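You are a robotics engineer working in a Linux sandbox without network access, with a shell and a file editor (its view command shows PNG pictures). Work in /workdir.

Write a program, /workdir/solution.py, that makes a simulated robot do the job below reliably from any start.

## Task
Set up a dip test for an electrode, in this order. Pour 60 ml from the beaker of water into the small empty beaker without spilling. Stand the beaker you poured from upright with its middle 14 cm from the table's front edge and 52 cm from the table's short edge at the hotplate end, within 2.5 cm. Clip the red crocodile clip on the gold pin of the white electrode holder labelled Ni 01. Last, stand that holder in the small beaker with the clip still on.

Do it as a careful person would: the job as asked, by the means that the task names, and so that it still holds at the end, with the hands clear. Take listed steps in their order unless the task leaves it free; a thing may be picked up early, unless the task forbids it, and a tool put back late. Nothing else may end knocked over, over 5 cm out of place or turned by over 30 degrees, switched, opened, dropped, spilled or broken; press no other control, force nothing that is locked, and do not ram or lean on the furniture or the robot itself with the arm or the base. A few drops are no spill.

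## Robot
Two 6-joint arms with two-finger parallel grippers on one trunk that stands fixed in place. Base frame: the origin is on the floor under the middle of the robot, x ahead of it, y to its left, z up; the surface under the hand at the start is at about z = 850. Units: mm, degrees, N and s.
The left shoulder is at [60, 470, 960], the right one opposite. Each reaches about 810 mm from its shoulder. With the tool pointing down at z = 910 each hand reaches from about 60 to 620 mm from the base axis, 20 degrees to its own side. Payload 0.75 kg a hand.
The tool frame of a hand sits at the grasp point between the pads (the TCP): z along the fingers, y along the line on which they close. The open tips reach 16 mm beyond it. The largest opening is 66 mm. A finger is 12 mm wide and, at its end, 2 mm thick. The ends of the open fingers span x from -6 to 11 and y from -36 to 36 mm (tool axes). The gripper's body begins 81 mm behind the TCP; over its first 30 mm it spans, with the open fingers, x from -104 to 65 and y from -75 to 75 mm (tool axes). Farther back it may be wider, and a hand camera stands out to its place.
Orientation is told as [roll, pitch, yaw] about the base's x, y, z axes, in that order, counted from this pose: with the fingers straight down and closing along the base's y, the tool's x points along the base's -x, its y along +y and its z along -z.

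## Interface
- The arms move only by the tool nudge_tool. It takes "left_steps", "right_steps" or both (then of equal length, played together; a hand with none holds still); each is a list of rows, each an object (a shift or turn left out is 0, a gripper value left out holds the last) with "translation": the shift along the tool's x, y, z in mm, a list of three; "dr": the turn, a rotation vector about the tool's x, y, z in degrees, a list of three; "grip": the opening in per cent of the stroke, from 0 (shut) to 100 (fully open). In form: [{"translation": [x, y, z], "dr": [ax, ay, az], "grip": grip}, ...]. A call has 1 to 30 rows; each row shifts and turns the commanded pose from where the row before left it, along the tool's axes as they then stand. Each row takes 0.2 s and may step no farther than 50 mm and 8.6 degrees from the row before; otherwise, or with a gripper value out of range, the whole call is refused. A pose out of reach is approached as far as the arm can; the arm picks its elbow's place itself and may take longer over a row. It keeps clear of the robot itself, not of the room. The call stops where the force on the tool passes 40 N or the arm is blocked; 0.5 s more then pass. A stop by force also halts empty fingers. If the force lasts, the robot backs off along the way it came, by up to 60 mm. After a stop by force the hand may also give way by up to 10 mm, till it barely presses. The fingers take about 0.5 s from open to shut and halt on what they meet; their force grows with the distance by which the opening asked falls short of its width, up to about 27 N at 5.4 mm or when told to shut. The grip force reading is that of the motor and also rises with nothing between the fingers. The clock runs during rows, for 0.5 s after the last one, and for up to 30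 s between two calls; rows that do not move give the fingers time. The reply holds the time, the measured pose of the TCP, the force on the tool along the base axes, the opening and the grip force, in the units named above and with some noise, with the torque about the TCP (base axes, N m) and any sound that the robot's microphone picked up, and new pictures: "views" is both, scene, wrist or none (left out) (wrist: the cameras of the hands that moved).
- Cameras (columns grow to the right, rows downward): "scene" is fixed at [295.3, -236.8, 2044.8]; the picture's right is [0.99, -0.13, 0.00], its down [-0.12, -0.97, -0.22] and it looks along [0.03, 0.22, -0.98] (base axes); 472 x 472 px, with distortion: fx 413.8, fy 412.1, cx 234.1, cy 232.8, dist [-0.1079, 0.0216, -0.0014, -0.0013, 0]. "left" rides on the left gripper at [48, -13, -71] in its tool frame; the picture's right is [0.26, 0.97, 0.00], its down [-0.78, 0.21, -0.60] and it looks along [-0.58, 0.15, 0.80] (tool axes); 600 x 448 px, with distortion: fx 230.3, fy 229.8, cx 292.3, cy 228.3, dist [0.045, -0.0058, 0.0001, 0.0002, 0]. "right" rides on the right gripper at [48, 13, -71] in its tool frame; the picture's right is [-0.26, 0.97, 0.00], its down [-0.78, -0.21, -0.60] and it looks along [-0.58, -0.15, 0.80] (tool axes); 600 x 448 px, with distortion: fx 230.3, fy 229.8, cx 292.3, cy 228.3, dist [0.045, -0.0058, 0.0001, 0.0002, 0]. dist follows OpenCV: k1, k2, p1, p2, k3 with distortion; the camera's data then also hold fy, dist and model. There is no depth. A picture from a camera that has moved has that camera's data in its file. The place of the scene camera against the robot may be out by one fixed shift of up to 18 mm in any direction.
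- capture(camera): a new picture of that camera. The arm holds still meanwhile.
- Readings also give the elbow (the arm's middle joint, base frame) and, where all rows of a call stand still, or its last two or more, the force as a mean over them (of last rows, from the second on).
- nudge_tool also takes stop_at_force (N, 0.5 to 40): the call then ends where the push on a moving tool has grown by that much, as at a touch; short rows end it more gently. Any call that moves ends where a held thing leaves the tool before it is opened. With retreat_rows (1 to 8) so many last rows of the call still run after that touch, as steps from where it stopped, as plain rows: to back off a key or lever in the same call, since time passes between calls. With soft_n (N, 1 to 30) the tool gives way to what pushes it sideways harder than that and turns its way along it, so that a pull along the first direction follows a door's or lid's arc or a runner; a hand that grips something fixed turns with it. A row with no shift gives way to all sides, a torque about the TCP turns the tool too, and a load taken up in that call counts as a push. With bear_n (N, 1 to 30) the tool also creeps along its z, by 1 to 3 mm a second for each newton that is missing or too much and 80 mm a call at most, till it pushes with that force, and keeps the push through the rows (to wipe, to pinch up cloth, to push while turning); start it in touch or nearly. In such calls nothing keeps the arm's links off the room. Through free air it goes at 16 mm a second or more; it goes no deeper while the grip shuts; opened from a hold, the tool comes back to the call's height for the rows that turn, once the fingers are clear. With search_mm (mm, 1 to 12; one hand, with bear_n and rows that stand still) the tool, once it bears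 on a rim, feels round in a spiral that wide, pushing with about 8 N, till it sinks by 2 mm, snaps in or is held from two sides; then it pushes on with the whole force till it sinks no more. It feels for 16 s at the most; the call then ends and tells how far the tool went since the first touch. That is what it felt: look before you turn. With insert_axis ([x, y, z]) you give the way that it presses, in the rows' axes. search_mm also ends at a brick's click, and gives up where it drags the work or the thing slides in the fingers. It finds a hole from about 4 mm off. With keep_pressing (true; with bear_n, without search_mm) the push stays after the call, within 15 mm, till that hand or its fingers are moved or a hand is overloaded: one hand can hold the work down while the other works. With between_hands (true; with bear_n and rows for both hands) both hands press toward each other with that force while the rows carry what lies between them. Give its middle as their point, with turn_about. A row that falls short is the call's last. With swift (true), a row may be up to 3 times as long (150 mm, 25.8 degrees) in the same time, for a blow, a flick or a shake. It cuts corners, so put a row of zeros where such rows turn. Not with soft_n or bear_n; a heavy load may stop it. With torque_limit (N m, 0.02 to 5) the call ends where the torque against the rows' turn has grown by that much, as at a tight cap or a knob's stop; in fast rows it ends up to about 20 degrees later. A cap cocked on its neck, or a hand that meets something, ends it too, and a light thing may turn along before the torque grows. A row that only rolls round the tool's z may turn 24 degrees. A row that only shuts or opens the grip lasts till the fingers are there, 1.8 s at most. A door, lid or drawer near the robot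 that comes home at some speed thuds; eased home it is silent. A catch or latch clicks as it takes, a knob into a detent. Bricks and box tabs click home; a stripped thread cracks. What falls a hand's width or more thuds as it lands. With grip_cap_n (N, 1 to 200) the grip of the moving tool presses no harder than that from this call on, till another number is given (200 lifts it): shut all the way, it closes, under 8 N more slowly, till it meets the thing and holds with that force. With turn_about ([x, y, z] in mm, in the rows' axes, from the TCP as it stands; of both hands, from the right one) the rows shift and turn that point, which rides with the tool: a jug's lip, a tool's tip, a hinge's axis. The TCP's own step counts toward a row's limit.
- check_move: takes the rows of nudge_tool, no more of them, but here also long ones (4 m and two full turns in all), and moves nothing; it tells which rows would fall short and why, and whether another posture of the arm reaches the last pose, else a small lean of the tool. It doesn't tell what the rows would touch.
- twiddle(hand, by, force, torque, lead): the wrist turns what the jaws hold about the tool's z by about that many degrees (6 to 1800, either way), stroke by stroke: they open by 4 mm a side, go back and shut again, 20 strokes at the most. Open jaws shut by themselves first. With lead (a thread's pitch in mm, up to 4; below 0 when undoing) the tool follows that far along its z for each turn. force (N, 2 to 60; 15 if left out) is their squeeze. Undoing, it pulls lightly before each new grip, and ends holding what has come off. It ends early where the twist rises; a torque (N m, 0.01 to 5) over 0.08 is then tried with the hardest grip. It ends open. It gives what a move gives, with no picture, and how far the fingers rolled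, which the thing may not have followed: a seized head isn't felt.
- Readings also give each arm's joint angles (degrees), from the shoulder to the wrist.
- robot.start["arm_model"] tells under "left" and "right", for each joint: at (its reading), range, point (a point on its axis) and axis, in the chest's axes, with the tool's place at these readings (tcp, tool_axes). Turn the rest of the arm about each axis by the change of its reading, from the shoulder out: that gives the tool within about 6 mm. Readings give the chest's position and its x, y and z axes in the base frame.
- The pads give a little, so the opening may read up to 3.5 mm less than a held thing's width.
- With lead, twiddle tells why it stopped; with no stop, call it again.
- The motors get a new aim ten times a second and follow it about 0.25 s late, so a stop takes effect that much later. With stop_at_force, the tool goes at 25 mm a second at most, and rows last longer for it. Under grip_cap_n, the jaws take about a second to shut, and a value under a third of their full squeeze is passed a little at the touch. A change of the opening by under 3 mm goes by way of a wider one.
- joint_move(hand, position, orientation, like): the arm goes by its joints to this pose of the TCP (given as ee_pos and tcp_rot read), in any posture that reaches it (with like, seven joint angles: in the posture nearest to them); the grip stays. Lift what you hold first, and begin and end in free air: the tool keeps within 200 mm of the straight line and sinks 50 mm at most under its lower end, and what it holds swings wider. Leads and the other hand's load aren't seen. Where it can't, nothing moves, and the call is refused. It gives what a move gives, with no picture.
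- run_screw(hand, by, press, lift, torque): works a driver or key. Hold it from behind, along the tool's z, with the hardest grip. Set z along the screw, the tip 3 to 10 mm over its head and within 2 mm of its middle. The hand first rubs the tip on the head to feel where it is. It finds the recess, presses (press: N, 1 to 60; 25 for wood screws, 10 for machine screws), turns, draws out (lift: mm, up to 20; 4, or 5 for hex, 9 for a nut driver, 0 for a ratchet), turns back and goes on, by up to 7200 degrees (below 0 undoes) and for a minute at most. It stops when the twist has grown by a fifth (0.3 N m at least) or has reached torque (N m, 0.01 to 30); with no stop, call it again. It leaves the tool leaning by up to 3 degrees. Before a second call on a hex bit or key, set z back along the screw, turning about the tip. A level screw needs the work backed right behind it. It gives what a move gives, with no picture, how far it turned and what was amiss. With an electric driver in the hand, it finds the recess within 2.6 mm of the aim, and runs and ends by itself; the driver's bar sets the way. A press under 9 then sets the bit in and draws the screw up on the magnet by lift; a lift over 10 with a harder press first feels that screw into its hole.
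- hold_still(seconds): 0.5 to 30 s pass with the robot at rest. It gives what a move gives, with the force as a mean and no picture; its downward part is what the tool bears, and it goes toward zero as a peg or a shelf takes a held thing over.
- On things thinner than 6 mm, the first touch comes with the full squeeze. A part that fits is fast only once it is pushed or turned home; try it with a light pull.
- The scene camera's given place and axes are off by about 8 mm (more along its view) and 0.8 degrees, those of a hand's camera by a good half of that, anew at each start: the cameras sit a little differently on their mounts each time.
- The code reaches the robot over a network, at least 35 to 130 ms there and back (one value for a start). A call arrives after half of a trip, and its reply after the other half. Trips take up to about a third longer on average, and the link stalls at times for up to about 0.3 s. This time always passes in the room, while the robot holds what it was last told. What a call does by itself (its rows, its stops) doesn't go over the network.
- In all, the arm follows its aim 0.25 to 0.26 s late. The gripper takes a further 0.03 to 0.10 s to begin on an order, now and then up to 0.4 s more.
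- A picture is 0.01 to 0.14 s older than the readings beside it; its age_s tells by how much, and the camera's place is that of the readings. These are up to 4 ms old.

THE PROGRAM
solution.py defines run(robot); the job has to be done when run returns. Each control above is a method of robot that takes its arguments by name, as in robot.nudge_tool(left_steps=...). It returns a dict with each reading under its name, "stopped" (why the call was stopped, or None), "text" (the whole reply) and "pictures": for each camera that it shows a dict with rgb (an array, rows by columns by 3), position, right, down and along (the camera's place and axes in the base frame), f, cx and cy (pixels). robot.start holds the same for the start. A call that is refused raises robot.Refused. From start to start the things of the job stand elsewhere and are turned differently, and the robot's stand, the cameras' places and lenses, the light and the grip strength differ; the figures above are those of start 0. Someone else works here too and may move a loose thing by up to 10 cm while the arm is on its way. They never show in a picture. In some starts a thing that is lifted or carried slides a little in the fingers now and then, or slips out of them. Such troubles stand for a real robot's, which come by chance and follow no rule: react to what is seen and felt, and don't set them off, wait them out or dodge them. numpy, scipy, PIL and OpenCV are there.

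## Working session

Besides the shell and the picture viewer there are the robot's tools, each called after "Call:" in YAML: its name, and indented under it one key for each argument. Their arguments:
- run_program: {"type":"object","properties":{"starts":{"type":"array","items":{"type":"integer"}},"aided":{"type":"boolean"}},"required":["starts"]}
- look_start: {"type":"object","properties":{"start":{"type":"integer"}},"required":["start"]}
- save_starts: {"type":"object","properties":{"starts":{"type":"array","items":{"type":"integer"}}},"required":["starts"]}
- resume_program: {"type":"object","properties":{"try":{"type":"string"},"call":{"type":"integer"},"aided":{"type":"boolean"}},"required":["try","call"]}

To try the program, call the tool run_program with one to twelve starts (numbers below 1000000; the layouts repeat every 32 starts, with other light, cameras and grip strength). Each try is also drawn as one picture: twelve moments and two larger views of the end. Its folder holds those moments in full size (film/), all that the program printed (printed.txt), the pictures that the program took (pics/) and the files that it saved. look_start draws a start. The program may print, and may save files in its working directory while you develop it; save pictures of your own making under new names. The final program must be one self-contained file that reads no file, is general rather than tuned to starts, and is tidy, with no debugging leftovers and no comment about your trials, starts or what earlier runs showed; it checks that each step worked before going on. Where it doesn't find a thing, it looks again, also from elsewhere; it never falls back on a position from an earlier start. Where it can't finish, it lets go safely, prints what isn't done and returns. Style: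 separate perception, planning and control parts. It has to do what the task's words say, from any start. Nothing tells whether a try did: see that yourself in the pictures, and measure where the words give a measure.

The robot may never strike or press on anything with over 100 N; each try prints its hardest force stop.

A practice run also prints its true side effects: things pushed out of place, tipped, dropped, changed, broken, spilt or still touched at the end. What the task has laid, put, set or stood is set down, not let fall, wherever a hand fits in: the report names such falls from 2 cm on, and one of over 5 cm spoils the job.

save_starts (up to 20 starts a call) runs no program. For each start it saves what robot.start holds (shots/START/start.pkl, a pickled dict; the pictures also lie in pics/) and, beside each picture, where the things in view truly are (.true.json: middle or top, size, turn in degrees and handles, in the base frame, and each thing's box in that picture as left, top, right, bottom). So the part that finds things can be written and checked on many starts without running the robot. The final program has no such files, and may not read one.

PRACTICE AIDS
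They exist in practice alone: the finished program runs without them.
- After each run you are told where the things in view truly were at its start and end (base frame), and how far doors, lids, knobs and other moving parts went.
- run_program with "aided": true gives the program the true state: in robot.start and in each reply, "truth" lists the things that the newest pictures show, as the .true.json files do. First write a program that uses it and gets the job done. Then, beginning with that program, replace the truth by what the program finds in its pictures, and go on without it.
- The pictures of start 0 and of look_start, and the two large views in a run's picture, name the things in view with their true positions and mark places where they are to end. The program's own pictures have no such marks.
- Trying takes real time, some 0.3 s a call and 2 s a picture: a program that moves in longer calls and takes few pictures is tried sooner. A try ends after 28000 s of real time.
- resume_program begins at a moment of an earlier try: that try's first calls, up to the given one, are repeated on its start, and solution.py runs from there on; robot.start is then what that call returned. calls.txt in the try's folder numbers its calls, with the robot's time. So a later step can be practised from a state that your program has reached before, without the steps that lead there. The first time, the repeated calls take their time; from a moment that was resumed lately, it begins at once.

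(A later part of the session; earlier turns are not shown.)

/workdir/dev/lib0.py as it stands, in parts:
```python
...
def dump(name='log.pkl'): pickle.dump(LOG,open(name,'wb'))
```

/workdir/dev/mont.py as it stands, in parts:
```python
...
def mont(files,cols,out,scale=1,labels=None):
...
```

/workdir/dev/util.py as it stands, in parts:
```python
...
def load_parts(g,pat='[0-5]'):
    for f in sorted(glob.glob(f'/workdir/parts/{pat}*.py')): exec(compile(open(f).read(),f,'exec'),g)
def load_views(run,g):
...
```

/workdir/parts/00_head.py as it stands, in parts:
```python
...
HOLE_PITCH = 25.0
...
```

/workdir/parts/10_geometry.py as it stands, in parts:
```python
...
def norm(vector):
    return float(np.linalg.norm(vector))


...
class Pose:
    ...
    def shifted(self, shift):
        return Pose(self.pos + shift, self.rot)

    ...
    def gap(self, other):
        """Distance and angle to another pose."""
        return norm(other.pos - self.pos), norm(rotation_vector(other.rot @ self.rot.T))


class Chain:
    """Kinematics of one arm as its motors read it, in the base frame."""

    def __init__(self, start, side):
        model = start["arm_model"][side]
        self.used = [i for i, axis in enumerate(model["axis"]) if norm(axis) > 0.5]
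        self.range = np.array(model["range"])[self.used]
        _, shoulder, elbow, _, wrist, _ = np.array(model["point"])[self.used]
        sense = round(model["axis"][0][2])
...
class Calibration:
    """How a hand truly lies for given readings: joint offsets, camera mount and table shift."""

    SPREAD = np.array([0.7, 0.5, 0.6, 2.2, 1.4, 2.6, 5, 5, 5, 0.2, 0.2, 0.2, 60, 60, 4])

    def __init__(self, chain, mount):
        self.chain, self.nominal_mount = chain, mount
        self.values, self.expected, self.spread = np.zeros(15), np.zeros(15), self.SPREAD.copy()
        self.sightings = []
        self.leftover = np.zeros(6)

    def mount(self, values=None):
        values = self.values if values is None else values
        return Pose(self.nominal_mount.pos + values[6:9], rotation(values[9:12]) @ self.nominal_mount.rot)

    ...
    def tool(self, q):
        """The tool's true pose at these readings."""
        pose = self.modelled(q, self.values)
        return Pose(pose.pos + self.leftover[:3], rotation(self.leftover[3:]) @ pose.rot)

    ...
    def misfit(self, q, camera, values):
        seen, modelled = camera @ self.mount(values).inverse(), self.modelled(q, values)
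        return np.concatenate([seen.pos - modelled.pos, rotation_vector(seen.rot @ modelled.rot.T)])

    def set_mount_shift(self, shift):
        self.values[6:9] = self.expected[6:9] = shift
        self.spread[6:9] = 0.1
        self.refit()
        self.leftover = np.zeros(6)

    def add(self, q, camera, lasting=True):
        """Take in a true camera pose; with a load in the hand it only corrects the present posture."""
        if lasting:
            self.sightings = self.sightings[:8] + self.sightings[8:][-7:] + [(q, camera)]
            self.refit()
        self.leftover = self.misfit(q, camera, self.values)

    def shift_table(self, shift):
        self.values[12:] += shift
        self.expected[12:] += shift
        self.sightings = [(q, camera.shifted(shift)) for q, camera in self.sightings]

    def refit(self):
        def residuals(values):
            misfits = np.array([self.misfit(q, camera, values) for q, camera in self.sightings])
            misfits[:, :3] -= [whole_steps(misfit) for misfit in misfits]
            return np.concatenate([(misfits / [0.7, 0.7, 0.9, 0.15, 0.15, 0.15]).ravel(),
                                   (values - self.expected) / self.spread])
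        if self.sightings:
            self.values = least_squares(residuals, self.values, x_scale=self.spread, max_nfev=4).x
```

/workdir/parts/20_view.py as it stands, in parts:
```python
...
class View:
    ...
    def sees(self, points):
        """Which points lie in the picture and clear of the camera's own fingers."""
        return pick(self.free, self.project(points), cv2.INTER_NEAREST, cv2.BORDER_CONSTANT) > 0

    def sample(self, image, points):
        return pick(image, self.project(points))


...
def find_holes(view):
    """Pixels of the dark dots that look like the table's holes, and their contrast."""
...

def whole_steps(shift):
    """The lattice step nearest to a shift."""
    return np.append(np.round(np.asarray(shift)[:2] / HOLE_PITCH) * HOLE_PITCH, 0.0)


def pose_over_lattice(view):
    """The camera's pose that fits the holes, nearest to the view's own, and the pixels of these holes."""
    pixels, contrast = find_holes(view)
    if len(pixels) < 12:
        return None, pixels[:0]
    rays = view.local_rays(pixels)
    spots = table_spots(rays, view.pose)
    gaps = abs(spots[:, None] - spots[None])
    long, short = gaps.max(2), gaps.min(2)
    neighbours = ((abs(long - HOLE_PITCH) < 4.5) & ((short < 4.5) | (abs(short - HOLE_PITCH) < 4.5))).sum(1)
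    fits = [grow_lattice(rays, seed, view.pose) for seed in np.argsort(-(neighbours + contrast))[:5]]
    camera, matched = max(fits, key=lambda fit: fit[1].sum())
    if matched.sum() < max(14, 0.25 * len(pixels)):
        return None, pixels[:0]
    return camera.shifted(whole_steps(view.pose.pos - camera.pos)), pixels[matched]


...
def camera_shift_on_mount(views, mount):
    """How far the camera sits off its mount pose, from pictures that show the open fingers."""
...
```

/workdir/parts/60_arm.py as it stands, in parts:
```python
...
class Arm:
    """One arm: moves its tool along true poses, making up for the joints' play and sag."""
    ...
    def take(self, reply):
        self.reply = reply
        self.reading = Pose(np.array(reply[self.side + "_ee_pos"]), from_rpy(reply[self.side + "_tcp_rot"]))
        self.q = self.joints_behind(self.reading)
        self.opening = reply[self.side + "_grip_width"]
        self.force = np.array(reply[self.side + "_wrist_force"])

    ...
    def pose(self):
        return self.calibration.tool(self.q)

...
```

```bash
cd /workdir; python3 - <<'E'
s=open('parts/10_geometry.py').read()
a=s.index('    def set_mount_shift'); b=s.index('    def add(')
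s=s[:a]+'''    def begin(self, mount_shift, sightings):
        """Fit readings to camera poses that are each known only up to whole lattice steps.

        The TCP lies near where it is read, which settles the steps. Returns the settled poses."""
        self.values[6:9], self.spread[6:9] = mount_shift, 0.1
        offsets = np.array([self.misfit(q, camera, self.values)[:3] for q, camera in sightings])
        phase = np.angle(np.exp(2j * np.pi * offsets[:, :2] / HOLE_PITCH).sum(0))
        shift = np.append(phase * HOLE_PITCH / (2 * np.pi), 0.0)
        self.sightings = [(q, camera.shifted(whole_steps(shift - offset))) for (q, camera), offset in zip(sightings, offsets)]
        self.values[12:] = self.base_shift = shift
        self.expected = self.values.copy()
        self.refit()
        return [camera for _, camera in self.sightings]

'''+s[b:]
s=s.replace("        self.leftover = np.zeros(6)\n\n    def mount","        self.base_shift, self.leftover = np.zeros(3), np.zeros(6)\n\n    def mount")
s=s.replace("            misfits[:, :3] -= [whole_steps(misfit) for misfit in misfits]\n","")
s=s.replace("        if self.sightings:\n            self.values = least","        self.values = least")
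s=s.replace("        self.expected[12:] += shift\n","        self.expected[12:] += shift\n        self.base_shift = self.base_shift + shift\n")
s=s.replace("0.2, 0.2, 0.2, 60, 60, 4])","0.3, 0.3, 0.3, 6, 6, 4])")
s=s.replace("        self.values = least_squares","\n        self.values = least_squares")
s=s.replace("class Chain:",'''def whole_steps(shift):
    """The step of the hole lattice that is nearest to a shift."""
    return np.append(np.round(np.asarray(shift)[:2] / HOLE_PITCH) * HOLE_PITCH, 0.0)


class Chain:''')
open('parts/10_geometry.py','w').write(s)
s=open('parts/20_view.py').read()
a=s.index('def whole_steps'); b=s.index('def pose_over_lattice')
open('parts/20_view.py','w').write(s[:a]+s[b:])
E
cat > dev/mkset.py <<'E'
# re-anchor the survey data set -> dev/set.pkl
import sys; sys.path.insert(0,'dev')
from util import *
load_parts(globals()); np.set_printoptions(precision=1)
exec(open('parts/60_arm.py').read())
SH=np.array([12.5,-12.5,0])
for run in sorted(glob.glob('runs/01[67]*')):
    run=run[5:]; V=load_views(run,globals()); R=pickle.load(open(f'runs/{run}/rec.pkl','rb')); D=pickle.load(open(f'runs/{run}/views.pkl','rb'))
    class Rb: start=dict(R[0][1],pictures={k:dict(p,rgb=cv2.imdecode(p['rgb'],1)) for k,p in R[0][1]['pictures'].items()})
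    for side in ('left','right'):
        a=Arm(Rb,side); qs=[]; T={}; Ts=[]
        for k,d in R:
            if 't' in d: a.take(d)
            for t in d.get('truth') or []:
                if not(t['name']=='electrode holder' and t['centre'][0]>700): T[t['name']]=t
            if side in d['pictures']: qs.append(a.q); Ts.append(dict(T))
        W=[(i,v) for i,v in enumerate(V) if v.d['side']==side]; n=sum(v.tag.startswith('survey') for i,v in W); c=a.calibration
        c.begin(camera_shift_on_mount([v for i,v in W[:n]],c.nominal_mount),[(q,v.pose) for q,(i,v) in zip(qs,W[:n])])
        c.shift_table(whole_steps(SH-c.base_shift)); e=[]
        for q,(i,v),T in zip(qs,W,Ts):
            pred=c.tool(q)@c.mount(); D[i]['pos']=v.pose.pos+whole_steps(pred.pos-v.pose.pos); e.append(norm(D[i]['pos']-pred.pos)); D[i]['truth']=T
        print(run,side[0],c.base_shift[:2],c.values,np.array(e))
    pickle.dump(D,open(f'runs/{run}/views.pkl','wb'))
E
python3 dev/mkset.py; cat > /tmp/a.py <<'E'
import sys; sys.path.insert(0,'dev')
from util import *; from mont import mont
load_parts(globals())
def topw(v,x0,x1,y0,y1,st,h=0):
    x,y=np.meshgrid(np.arange(x0,x1,st),np.arange(y0,y1,st),indexing='ij'); P=np.stack([x,y,0*x+850+h],-1)
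    return v.sample(v.rgb[:,:,::-1].copy(),P)*v.sees(P)[...,None]
ims=[]
for r in ('23','1','3','4','10','28'):
    V=load_views('017_start'+r,globals()); t=[v for v in V if 'optical table front edge' in v.d['truth']][0].d['truth']['optical table front edge']['top']
    ex,ey=t[0]-140+12.5,t[1]+620-12.5
    im=topw(V[1],ex-50,ex+200,ey-150,ey+60,.7); im[int(50/.7),:20]=255; im[:20,int(150/.7)]=255; ims.append(im)
    im=topw(V[2],ex-50,ex+200,100,310,.7); im[int(50/.7),:20]=255; ims.append(im)
mont(ims,6,'view/a.png')
E
python3 /tmp/a.py
```

```text
016_start2 l [ 14.  -10.6] [ -0.6   0.   -0.1   1.8   1.3  -0.8  -3.4   3.9   1.2  -0.3  -0.4  -0.2  16.9 -10.3  -1.1] [0.8 0.7 2.3 1.6 0.9 0.6 0.7 0.8]
016_start2 r [13.6 -6.6] [ 1.2  0.2 -0.1 -4.8 -1.3 -2.5  4.8 -3.2 -0.4  0.  -0.2  0.   6.3 -5.8 -1.1] [1.4 1.  0.8 0.4 0.7 1.  1.6 1.9]
016_start6 l [ 12.4 -15.5] [  1.2   0.2  -0.3  -3.9  -1.9  -0.9   1.7  -2.4  -6.4  -0.2   0.2   0.    5.1 -16.2  -1.1] [1.5 1.5 1.8 0.5 0.7 0.5 2.5 1.7]
016_start6 r [12.  -7.9] [ 0.4  0.1  0.  -1.6 -1.2  1.  -1.   1.5 -0.2 -0.4  0.3  0.1  8.  -9.1  0.9] [1.7 1.4 0.9 0.5 0.7 1.2 1.9 2. ]
017_start1 l [ 13.3 -13. ] [  0.4   0.2  -0.1  -1.4  -0.5  -1.    0.5   0.7  -3.1   0.4  -0.4  -0.3  10.5 -13.   -0.8] [0.5 1.9 1.2 1.4 0.8 0.8 1.7 1. ]
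017_start1 r [12.1 -8.3] [ 0.1  0.1 -0.2 -0.6 -0.7 -0.   4.7 -0.9 -1.3 -0.2  0.2  0.1  9.5 -9.4 -0.6] [1.1 1.3 1.2 0.5 1.  0.8 2.9 3.4]
017_start10 l [ 13.1 -11.3] [  0.2   0.1   0.5  -0.1  -0.5   1.2   0.2   0.4  -3.3  -0.4  -0.6  -0.1  13.  -10.1   0. ] [1.9 2.4 2.1 2.2 1.1 1.  3.1 1.2]
017_start10 r [ 10.5 -10.5] [ -0.4  -0.   -0.5   1.5   0.1   1.5  -2.3  -4.    6.2   0.2  -0.1  -0.1  10.9 -12.2  -1.7] [0.5 0.9 0.3 0.5 0.6 1.1 1.7 1.4]
017_start14 l [ 10.3 -17.5] [ -0.2  -0.   -0.2   1.   -2.6   1.3  -2.4  -0.5  -1.4  -0.2  -0.3  -0.2   3.2 -11.1  -2. ] [0.2 1.1 1.3 1.4 0.6 0.4 0.8 0.6]
017_start14 r [ 16.9 -11.8] [ 1.3  0.2 -0.  -5.   0.9 -0.8  6.6  1.5  0.2  0.3 -0.3 -0.1 13.8 -4.9 -1.5] [1.3 1.2 1.6 0.5 1.1 1.4 1.  1. ]
017_start20 l [ 12.7 -12.2] [ -0.3  -0.2   0.3   0.9  -1.1   3.9  -4.5  -4.7  -0.2   0.   -0.3  -0.2  10.5 -10.5  -0.1] [0.2 1.1 1.8 0.8 0.6 0.6 0.4 0.8]
017_start20 r [10.8 -8.4] [  0.1   0.1  -0.3   0.3  -1.2  -0.3   5.    2.4  -7.3  -0.2  -0.7   0.1   7.8 -13.4  -0.7] [ 0.3  0.6  0.3  0.1  0.7  0.6  0.5 10.6]
017_start23 l [ 12.  -11.8] [-1.  -0.2  0.2  3.1 -0.3 -1.5 -3.4  3.   6.   0.1 -0.2 -0.1 13.2 -9.  -0.1] [0.8 1.3 1.3 1.3 0.6 0.6 0.7 1.3]
017_start23 r [ 9.9 -7.7] [ -0.7  -0.1  -0.2   2.4  -1.3  -1.1  -0.1  -0.    5.4  -0.3  -0.3  -0.    8.4 -13.2  -0.5] [0.4 0.7 0.1 0.2 0.6 0.7 0.7 1.6]
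017_start26 l [ 12.  -15.4] [ -0.2   0.3   0.1   0.5  -1.8   2.6  -7.9   2.3   7.4  -0.2  -0.1  -0.1   6.8 -12.    1.2] [1.5 1.9 1.2 2.4 1.  0.5 1.4 0.9]
017_start26 r [ 13.2 -13.4] [ -0.4  -0.    0.1   1.4   0.6   1.9   4.   -1.3  -0.8  -0.4  -0.4   0.   16.  -13.4  -0.1] [0.6 0.5 0.6 0.2 0.9 0.6 1.3 1.2]
017_start28 l [ 13.3 -13.8] [  0.7   0.3  -0.1  -2.2  -1.2   4.    8.   -0.5  -2.7  -0.1  -0.   -0.1   7.9 -13.6   0. ] [0.3 1.9 1.6 1.6 0.9 0.4 2.2 1.3]
017_start28 r [ 13.2 -12.1] [  0.1   0.   -0.1  -0.6   0.5   2.6   0.7  -2.1  -1.8   0.1  -0.2  -0.1  13.3 -10.5  -0.6] [0.7 0.7 0.9 0.3 0.8 0.6 1.1 1.1]
017_start3 l [ 10.7 -15.2] [  0.1   0.3  -0.4   0.   -1.4  -4.5  -4.1  -0.7  10.6   0.1   0.2  -0.2   6.2 -11.1   0.3] [0.5 1.8 1.2 1.9 0.9 0.2 0.8 0.8]
017_start3 r [14.2 -8.1] [ 0.8  0.3 -0.2 -3.5 -0.7  2.2 -1.4 -0.8  4.8 -0.  -0.3  0.1  8.3 -6.5  0.3] [1.4 1.  0.9 0.4 0.7 1.8 1.3 1.4]
017_start31 l [ 11.8 -12.6] [-0.7  0.2  0.3  2.7 -0.4 -3.8 -3.5  0.7 -2.9 -0.2  0.1 -0.1 12.7 -8.8  1.7] [1.2 2.  1.1 2.8 1.3 0.6 1.1 1.1]
017_start31 r [ 13.4 -11.1] [ 0.3 -0.2 -0.3 -1.4  0.5  0.3  2.3 -0.9 -1.2 -0.3  0.5  0.  13.5 -8.3 -2.1] [0.9 1.3 1.  0.5 1.  1.3 1.7 2.3]
017_start4 l [ 13.1 -15.7] [  0.8   0.2  -0.4  -2.9  -1.7   1.3  -6.1   3.5  -0.2  -0.1   0.    0.1   5.5 -15.8  -1.2] [0.6 1.8 1.7 1.  1.2 1.5 1.6 2.5]
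017_start4 r [13.5 -8.4] [ 0.3  0.2 -0.3 -2.  -0.7  2.   1.3 -0.3 -7.5  0.3 -0.4 -0.2  7.4 -7.5 -0. ] [1.  1.  1.5 0.7 1.4 2.  2.  1.3]
017_start5 l [ 14.8 -10.7] [  1.   -0.1  -0.   -3.4   0.6  -2.   -6.1   1.9  -0.   -0.2   0.1  -0.   14.7 -15.3  -1.5] [0.5 1.1 1.2 1.4 0.8 0.5 1.1 1.3]
017_start5 r [ 14.4 -17.2] [ -0.4   0.1  -0.    0.8   2.5   1.2  -3.    3.5   3.2   0.1   0.3  -0.2  20.5 -11.4   0.5] [1.  1.2 1.1 0.5 1.3 0.8 1.2 1.1]
017_start8 l [ 10.9 -14.5] [-0.5 -0.2  0.1  1.8 -1.7 -0.2 -2.9 -4.3  0.3 -0.3 -0.1 -0.1  8.  -9.7 -0.4] [0.1 0.8 2.  1.5 0.6 0.5 0.7 1.1]
017_start8 r [ 13.7 -13.1] [  0.2   0.2  -0.   -0.6   0.5  -2.5   3.7  -2.9  -2.2   0.2  -0.8  -0.   13.8 -12.2   1. ] [0.6 0.4 0.8 0.3 1.  1.1 1.3 1.3]
```

View /workdir/view/a.png

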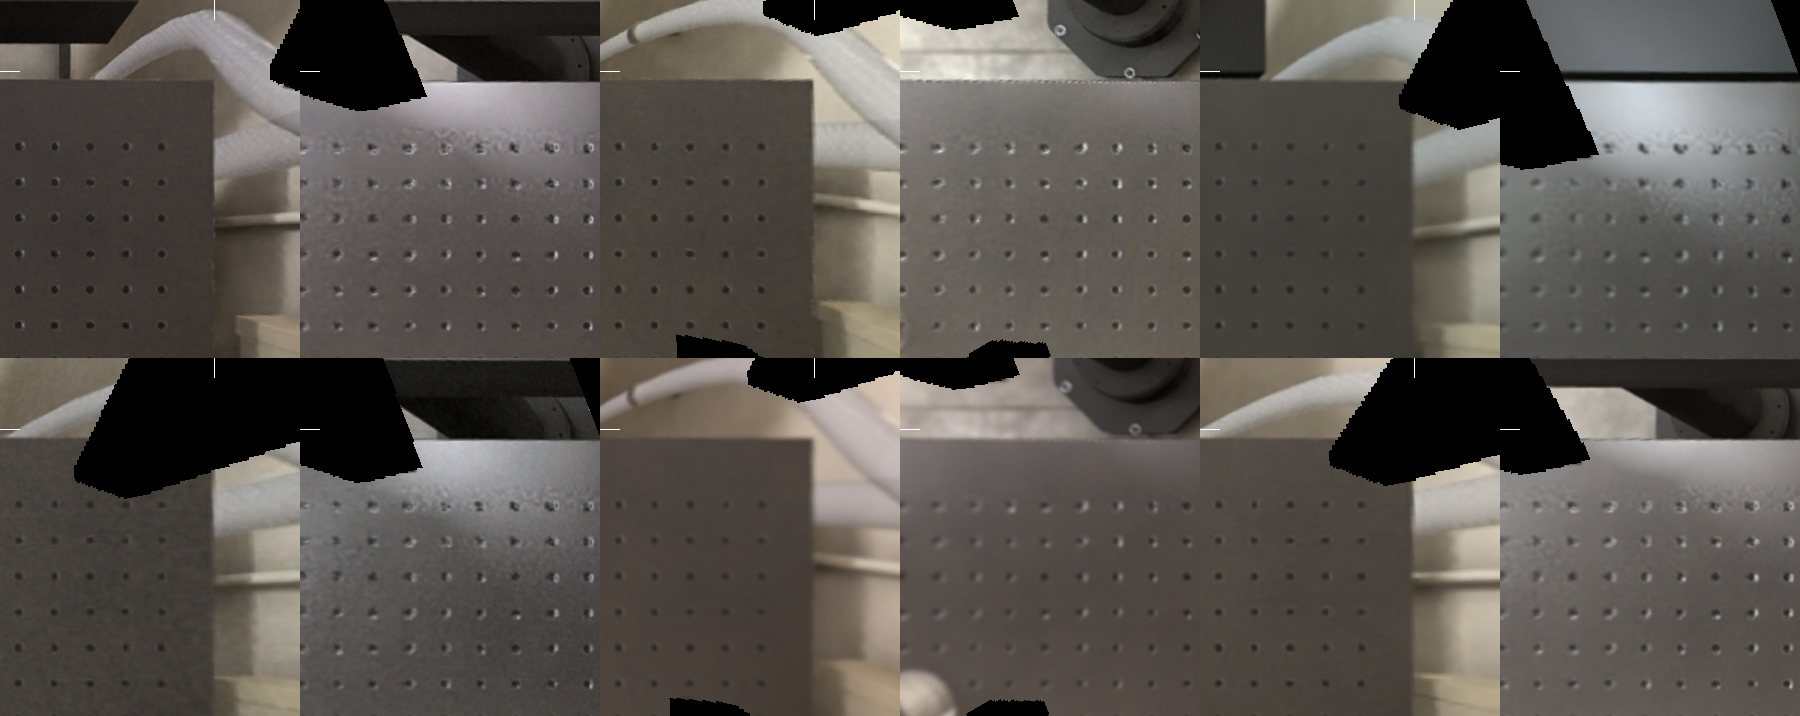

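```bash
cd /workdir; cat > /tmp/a.py <<'E'
import sys; sys.path.insert(0,'dev')
from util import *; from mont import mont
load_parts(globals()); ims=[]
for r,i in (('20',15),('1',15),('10',6)):
    v=load_views('017_start'+r,globals())[i]; im=v.rgb[:,:,::-1].copy()
    p,c=find_holes(v); cam,m=pose_over_lattice(v); print(v.anchored,len(p),len(m),cam and cam.gap(v.pose))
    for x in p: cv2.circle(im,tuple(x.round().astype(int)),5,(0,0,255),1)
    for x in m: cv2.circle(im,tuple(x.round().astype(int)),5,(0,255,0),1)
    ims.append(im)
mont(ims,3,'view/a.png')
E
python3 /tmp/a.py
```

```text
True 150 110 (0.07999515909691762, 0.01681343317950956)
True 158 112 (0.028291247537014647, 0.003988686194721453)
True 181 160 (0.02189947569948333, 0.003555439138191631)
```

View /workdir/view/a.png

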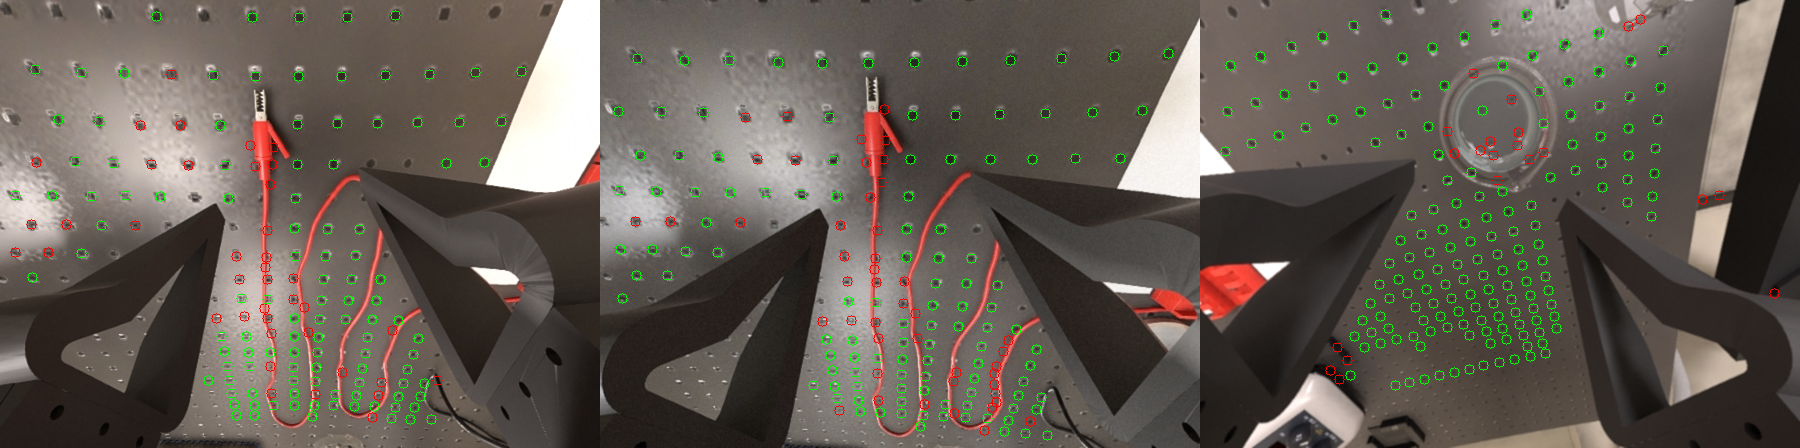

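```bash
cd /workdir; cat > /tmp/a.py <<'E'
import sys; sys.path.insert(0,'dev')
from util import *; from mont import mont
load_parts(globals()); np.set_printoptions(precision=1)
exec(open('parts/60_arm.py').read())
SH=np.array([12.5,-12.5,0])
for run in ('017_start20','017_start1'):
    V=load_views(run,globals()); R=pickle.load(open(f'runs/{run}/rec.pkl','rb'))
    class Rb: start=dict(R[0][1],pictures={k:dict(p,rgb=cv2.imdecode(p['rgb'],1)) for k,p in R[0][1]['pictures'].items()})
    side='right'; a=Arm(Rb,side); qs=[]; ages=[]
    for k,d in R:
        if 't' in d: a.take(d)
        if side in d['pictures']: qs.append(a.q); p=d['pictures'][side]; ages.append((p.get('age_s'),(a.reading@a.calibration.nominal_mount).pos-p['position']))
    W=[v for v in V if v.d['side']==side]; n=5; c=a.calibration
    c.begin(camera_shift_on_mount(W[:n],c.nominal_mount),[(q,v.pose) for q,v in zip(qs,W[:n])]); c.shift_table(whole_steps(SH-c.base_shift))
    for q,v,g in zip(qs,W,ages): print(run,v.tag,q,c.misfit(q,v.pose,c.values),g)
    print(camera_shift_on_mount(W[5:],c.nominal_mount),c.values[6:9])
E
python3 /tmp/a.py; cat runs/017_start20/calls.txt | tail -8
```

```text
017_start20 surveyright [ 59.8  12.1  61.4  -0.  107.1  59.7] [ 0.1  0.2 -0.2  0.  -0.   0.1] (0.026, array([ 0.,  0., -0.]))
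017_start20 surveyright [ 36.3  -3.4  91.6   6.2  88.6 -48.1] [ 0.2 -0.2  0.6  0.1  0.  -0. ] (0.047, array([-0.5, -0.2, -0.1]))
017_start20 surveyright [ 30.9  27.5  52.7   8.8  98.1 -67.5] [ 0.1  0.1  0.  -0.   0.1  0.1] (0.022, array([-0.5, -0.5, -0. ]))
017_start20 surveyright [53.9 35.3 39.  -6.3 98.9 32.8] [-0.  -0.2  0.   0.  -0.  -0.1] (0.027, array([-0.2,  0. ,  0.1]))
017_start20 surveyright [44.6 12.  73.8 -3.7 92.4 44.8] [-0.4 -0.  -0.4 -0.1 -0.   0. ] (0.025, array([0.3, 0.4, 0.2]))
017_start20 watch [ 52.   33.5  59.7 -19.9  64.9  42.4] [ 0.3 -0.  -0.4 -0.  -0.  -0.2] (0.028, array([-0.5,  0. ,  0.4]))
017_start20 tope [34.9 50.5 36.8  9.8 93.  96. ] [-0.1  0.4  0.2  0.   0.3  0.1] (0.04, array([-0.1, -0.1, -0.1]))
017_start20 topr [ 24.3  60.3  19.    9.4 100.4 101.5] [ 3.7  2.   9.9  0.7 -1.5  0.1] (0.044, array([-0.2, -0.2, -1.9]))
[ 4.8  2.5 -7. ] [ 5.   2.4 -7.3]
017_start1 surveyright [ 60.1  17.   54.2  -0.  109.5  60.1] [-0.   0.1 -1.1  0.  -0.   0.1] (0.021, array([0., 0., 0.]))
017_start1 surveyright [ 36.3  -3.7  90.7   6.3  88.7 -48.6] [-0.1  0.5  1.1 -0.   0.  -0. ] (0.017, array([-0.7, -0.8,  0.1]))
017_start1 surveyright [ 30.   27.   52.4  10.1  97.9 -68.2] [-0.   0.2  1.1 -0.1 -0.  -0. ] (0.045, array([-0.9, -0.4,  0.3]))
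017_start1 surveyright [53.5 33.3 41.8 -5.  96.8 32.4] [-0.  -0.1 -0.4  0.   0.  -0. ] (0.048, array([-0. , -0.2,  0.3]))
017_start1 surveyright [44.6 10.9 74.3 -3.  92.3 44.8] [ 0.1 -0.7 -0.8  0.   0.   0. ] (0.02, array([0.3, 0.4, 0.6]))
017_start1 watch [56.8 42.1 43.7 -6.  65.6 13.2] [-0.5 -0.6 -0.3 -0.  -0.  -0.1] (0.03, array([-0. , -0.8,  0.6]))
017_start1 tope [34.3 49.7 37.  10.7 92.5 94.6] [ 0.4 -2.3  0.4  0.3  0.1  0. ] (0.037, array([0.8, 0.4, 0.3]))
017_start1 topr [ 23.9  58.1  21.8  10.   99.4 100.7] [ 1.  -2.7  0.1  0.4  0.  -0. ] (0.022, array([0. , 0.4, 0.6]))
[ 4.6 -0.9 -1.1] [ 4.7 -0.9 -1.3]
25 42.6 s nudge_tool
26 42.6 s capture
27 44.9 s nudge_tool
28 45.0 s capture
29 49.6 s nudge_tool
30 49.6 s capture
31 51.2 s nudge_tool
32 51.3 s capture
```

```bash
cd /workdir && ls . parts dev runs && wc -l parts/* && cat parts/00_head.py parts/10_geometry.py
```

```text
.:
dev
old
parts
pics
runs
shots
solution.py
start0
view

dev:
cal.pkl
crop.py
dev_common.py
e1.py
e10.py
e2.py
e3.py
e4.py
e5.py
e6.py
e7.py
e8.py
e9.py
kin.py
lib0.py
ls.py
mkset.py
mont.py
moves.py
sv.py
t1.py
t2.py
t3.py
t4.py
t5.py
t6.py
t7.py
util.py
vis.py

parts:
00_head.py
10_geometry.py
20_view.py
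30_things.py
50_plan.py
60_arm.py

runs:
002_start1
004_start0
005_start0
005_start3
006_start0
006_start3
007_start0
008_start0
009_start0
010_start0
011_start0
011_start1
011_start21
011_start30
011_start7
012_start9
013_start9
014_start9
015_start9
016_start2
016_start6
017_start1
017_start10
017_start14
017_start20
017_start23
017_start26
017_start28
017_start3
017_start31
017_start4
017_start5
017_start8
   32 parts/00_head.py
  209 parts/10_geometry.py
  201 parts/20_view.py
   22 parts/30_things.py
  127 parts/50_plan.py
  180 parts/60_arm.py
  771 total
"""Set up a dip test for an electrode with two arms.

The left hand pours the water and stands the beaker at its place; the right hand
watches the water level, clips the lead on the holder and stands the holder in
the small beaker. The arms' readings are only roughly true, so each hand is
calibrated against the table's hole lattice and against its own fingertips.

Lengths are in mm and angles in degrees. Places are told in the table frame: the
base frame, shifted by less than a hole pitch so that the holes lie on its lattice.
"""
import math
from dataclasses import dataclass, replace

import cv2
import numpy as np
from scipy import ndimage
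from scipy.optimize import least_squares
from scipy.spatial import cKDTree
from scipy.spatial.transform import Rotation

TABLE_Z = 850.0
HOLE_PITCH = 25.0
BARE_DEPTH = 470.0
EQUIPMENT_HEIGHT = 200.0
STROKE = 66.0
UP = np.array([0.0, 0.0, 1.0])
TOOL_DOWN = np.diag([-1.0, 1.0, -1.0])


class Failure(Exception):
    """A step of the job could not be done."""


# ================================================================= geometry

def rotation(vector):
    """Rotation matrix of a rotation vector in degrees."""
    return cv2.Rodrigues(np.radians(np.asarray(vector, float)))[0]


def rotation_vector(matrix):
    return Rotation.from_matrix(matrix).as_rotvec(degrees=True)


def from_rpy(rpy):
    return Rotation.from_euler("xyz", rpy, degrees=True).as_matrix() @ TOOL_DOWN


def to_rpy(matrix):
    return Rotation.from_matrix(matrix @ TOOL_DOWN).as_euler("xyz", degrees=True)


def norm(vector):
    return float(np.linalg.norm(vector))


def unit(vector):
    return np.asarray(vector, float) / norm(vector)


def heading(azimuth):
    """Level unit vector at this angle from the x axis."""
    return np.array([math.cos(math.radians(azimuth)), math.sin(math.radians(azimuth)), 0.0])


def azimuth_of(vector):
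    return math.degrees(math.atan2(vector[1], vector[0]))


def wrap(angle):
    return (angle + 180.0) % 360.0 - 180.0


def at_height(point, height):
    """The point this high above the table, over the given one."""
    return np.array([point[0], point[1], TABLE_Z + height])


def tool_rotation(azimuth, lean=0.0):
    """Fingers down, then leaning this far toward the azimuth; they close across it."""
    return rotation([0, 0, azimuth]) @ rotation([0, -lean, 0]) @ TOOL_DOWN


@dataclass
class Pose:
    pos: np.ndarray
    rot: np.ndarray

    def apply(self, points):
        return np.asarray(points, float) @ self.rot.T + self.pos

    def local(self, points):
        return (np.asarray(points, float) - self.pos) @ self.rot

    def __matmul__(self, other):
        return Pose(self.apply(other.pos), self.rot @ other.rot)

    def inverse(self):
        return Pose(-self.pos @ self.rot, self.rot.T)

    def shifted(self, shift):
        return Pose(self.pos + shift, self.rot)

    def turned(self, vector, about):
        turn = rotation(vector)
        return Pose(about + turn @ (self.pos - about), turn @ self.rot)

    def toward(self, other, share):
        turn = rotation_vector(other.rot @ self.rot.T)
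        return Pose(self.pos + share * (other.pos - self.pos), rotation(share * turn) @ self.rot)

    def gap(self, other):
        """Distance and angle to another pose."""
        return norm(other.pos - self.pos), norm(rotation_vector(other.rot @ self.rot.T))


def whole_steps(shift):
    """The step of the hole lattice that is nearest to a shift."""
    return np.append(np.round(np.asarray(shift)[:2] / HOLE_PITCH) * HOLE_PITCH, 0.0)


class Chain:
    """Kinematics of one arm as its motors read it, in the base frame."""

    def __init__(self, start, side):
        model = start["arm_model"][side]
        self.used = [i for i, axis in enumerate(model["axis"]) if norm(axis) > 0.5]
        self.range = np.array(model["range"])[self.used]
        _, shoulder, elbow, _, wrist, _ = np.array(model["point"])[self.used]
        sense = round(model["axis"][0][2])
        swing, rise = np.array(model["at"])[self.used[:2]] * [sense, 1]
        self.upper = rotation([0, -rise, 0]) @ rotation([0, 0, -swing]) @ (elbow - shoulder) * [1, 0, 1]
        self.forearm, self.hand = norm(wrist - elbow), norm(model["tcp"] - wrist)
        self.shoulder = shoulder + start["chest position"]
        self.senses = np.array([sense, 1, 1, sense, 1, sense])

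    def links(self, q):
        """The tool's pose, and a point and the axis of each joint."""
        axes = np.eye(3)[[2, 1, 1, 2, 1, 2]] * self.senses[:, None]
        points = np.array([0 * UP, 0 * UP, self.upper, self.forearm * UP, 0 * UP, 0 * UP])
        rot, point = np.eye(3), self.shoulder
        for i, angle in enumerate(q):
            turn = rotation(axes[i] * angle)
            point = points[i] = point + rot @ points[i]
            axes[i], rot = rot @ axes[i], rot @ turn
        return Pose(point + self.hand * rot[:, 2], rot), points, axes

    def forward(self, q):
        return self.links(q)[0]

    def inverse(self, pose):
        """The postures, elbow up, that give this pose: one for each bend of the wrist."""
        wrist = pose.pos - self.hand * pose.rot[:, 2] - self.shoulder
        span, upper = norm(wrist), norm(self.upper)
        if not 60 < span < upper + self.forearm:
            return []
        line = math.degrees(math.acos(wrist[2] / span))
        below = math.degrees(math.acos((span ** 2 + upper ** 2 - self.forearm ** 2) / (2 * span * upper)))
        beyond = math.degrees(math.acos((span ** 2 + self.forearm ** 2 - upper ** 2) / (2 * span * self.forearm)))
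        swing, rise = azimuth_of(wrist), line - below - azimuth_of(self.upper[::-2])
        rest = rotation([0, -line - beyond, 0]) @ rotation([0, 0, -swing]) @ pose.rot
        bend = math.degrees(math.acos(np.clip(rest[2, 2], -1, 1)))
        return [self.senses * [swing, rise, line + beyond - rise, azimuth_of(way * rest[:, 2]),
                               way * bend, azimuth_of(way * rest[2] * [-1, 1, 1])] for way in (1, -1)]

    def room(self, q):
        """How far the posture stays within the joints' ranges."""
        return min((q - self.range[:, 0]).min(), (self.range[:, 1] - q).min())


def nearest(postures, q):
    return min(postures, key=lambda posture: abs(posture - q).sum(), default=None)


class Calibration:
    """How a hand truly lies for given readings: joint offsets, camera mount and table shift."""

    SPREAD = np.array([0.7, 0.5, 0.6, 2.2, 1.4, 2.6, 5, 5, 5, 0.3, 0.3, 0.3, 6, 6, 4])

    def __init__(self, chain, mount):
        self.chain, self.nominal_mount = chain, mount
        self.values, self.expected, self.spread = np.zeros(15), np.zeros(15), self.SPREAD.copy()
        self.sightings = []
        self.base_shift, self.leftover = np.zeros(3), np.zeros(6)

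    def mount(self, values=None):
        values = self.values if values is None else values
        return Pose(self.nominal_mount.pos + values[6:9], rotation(values[9:12]) @ self.nominal_mount.rot)

    def modelled(self, q, values):
        return self.chain.forward(q + values[:6]).shifted(values[12:])

    def tool(self, q):
        """The tool's true pose at these readings."""
        pose = self.modelled(q, self.values)
        return Pose(pose.pos + self.leftover[:3], rotation(self.leftover[3:]) @ pose.rot)

    def postures(self, pose):
        """The joint readings at which the tool truly has this pose."""
        plain = Pose(pose.pos - self.leftover[:3] - self.values[12:], rotation(-self.leftover[3:]) @ pose.rot)
        postures = [q - self.values[:6] for q in self.chain.inverse(plain)]
        return [q for q in postures if self.chain.room(q) > 1]

    def misfit(self, q, camera, values):
        seen, modelled = camera @ self.mount(values).inverse(), self.modelled(q, values)
        return np.concatenate([seen.pos - modelled.pos, rotation_vector(seen.rot @ modelled.rot.T)])

    def begin(self, mount_shift, sightings):
        """Fit readings to camera poses that are each known only up to whole lattice steps.

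        The TCP lies near where it is read, which settles the steps. Returns the settled poses."""
        self.values[6:9], self.spread[6:9] = mount_shift, 0.1
        offsets = np.array([self.misfit(q, camera, self.values)[:3] for q, camera in sightings])
        phase = np.angle(np.exp(2j * np.pi * offsets[:, :2] / HOLE_PITCH).sum(0))
        shift = np.append(phase * HOLE_PITCH / (2 * np.pi), 0.0)
        self.sightings = [(q, camera.shifted(whole_steps(shift - offset))) for (q, camera), offset in zip(sightings, offsets)]
        self.values[12:] = self.base_shift = shift
        self.expected = self.values.copy()
        self.refit()
        return [camera for _, camera in self.sightings]

    def add(self, q, camera, lasting=True):
        """Take in a true camera pose; with a load in the hand it only corrects the present posture."""
        if lasting:
            self.sightings = self.sightings[:8] + self.sightings[8:][-7:] + [(q, camera)]
            self.refit()
        self.leftover = self.misfit(q, camera, self.values)

    def shift_table(self, shift):
        self.values[12:] += shift
        self.expected[12:] += shift
        self.base_shift = self.base_shift + shift
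        self.sightings = [(q, camera.shifted(shift)) for q, camera in self.sightings]

    def refit(self):
        def residuals(values):
            misfits = np.array([self.misfit(q, camera, values) for q, camera in self.sightings])
            return np.concatenate([(misfits / [0.7, 0.7, 0.9, 0.15, 0.15, 0.15]).ravel(),
                                   (values - self.expected) / self.spread])

        self.values = least_squares(residuals, self.values, x_scale=self.spread, max_nfev=4).x
```

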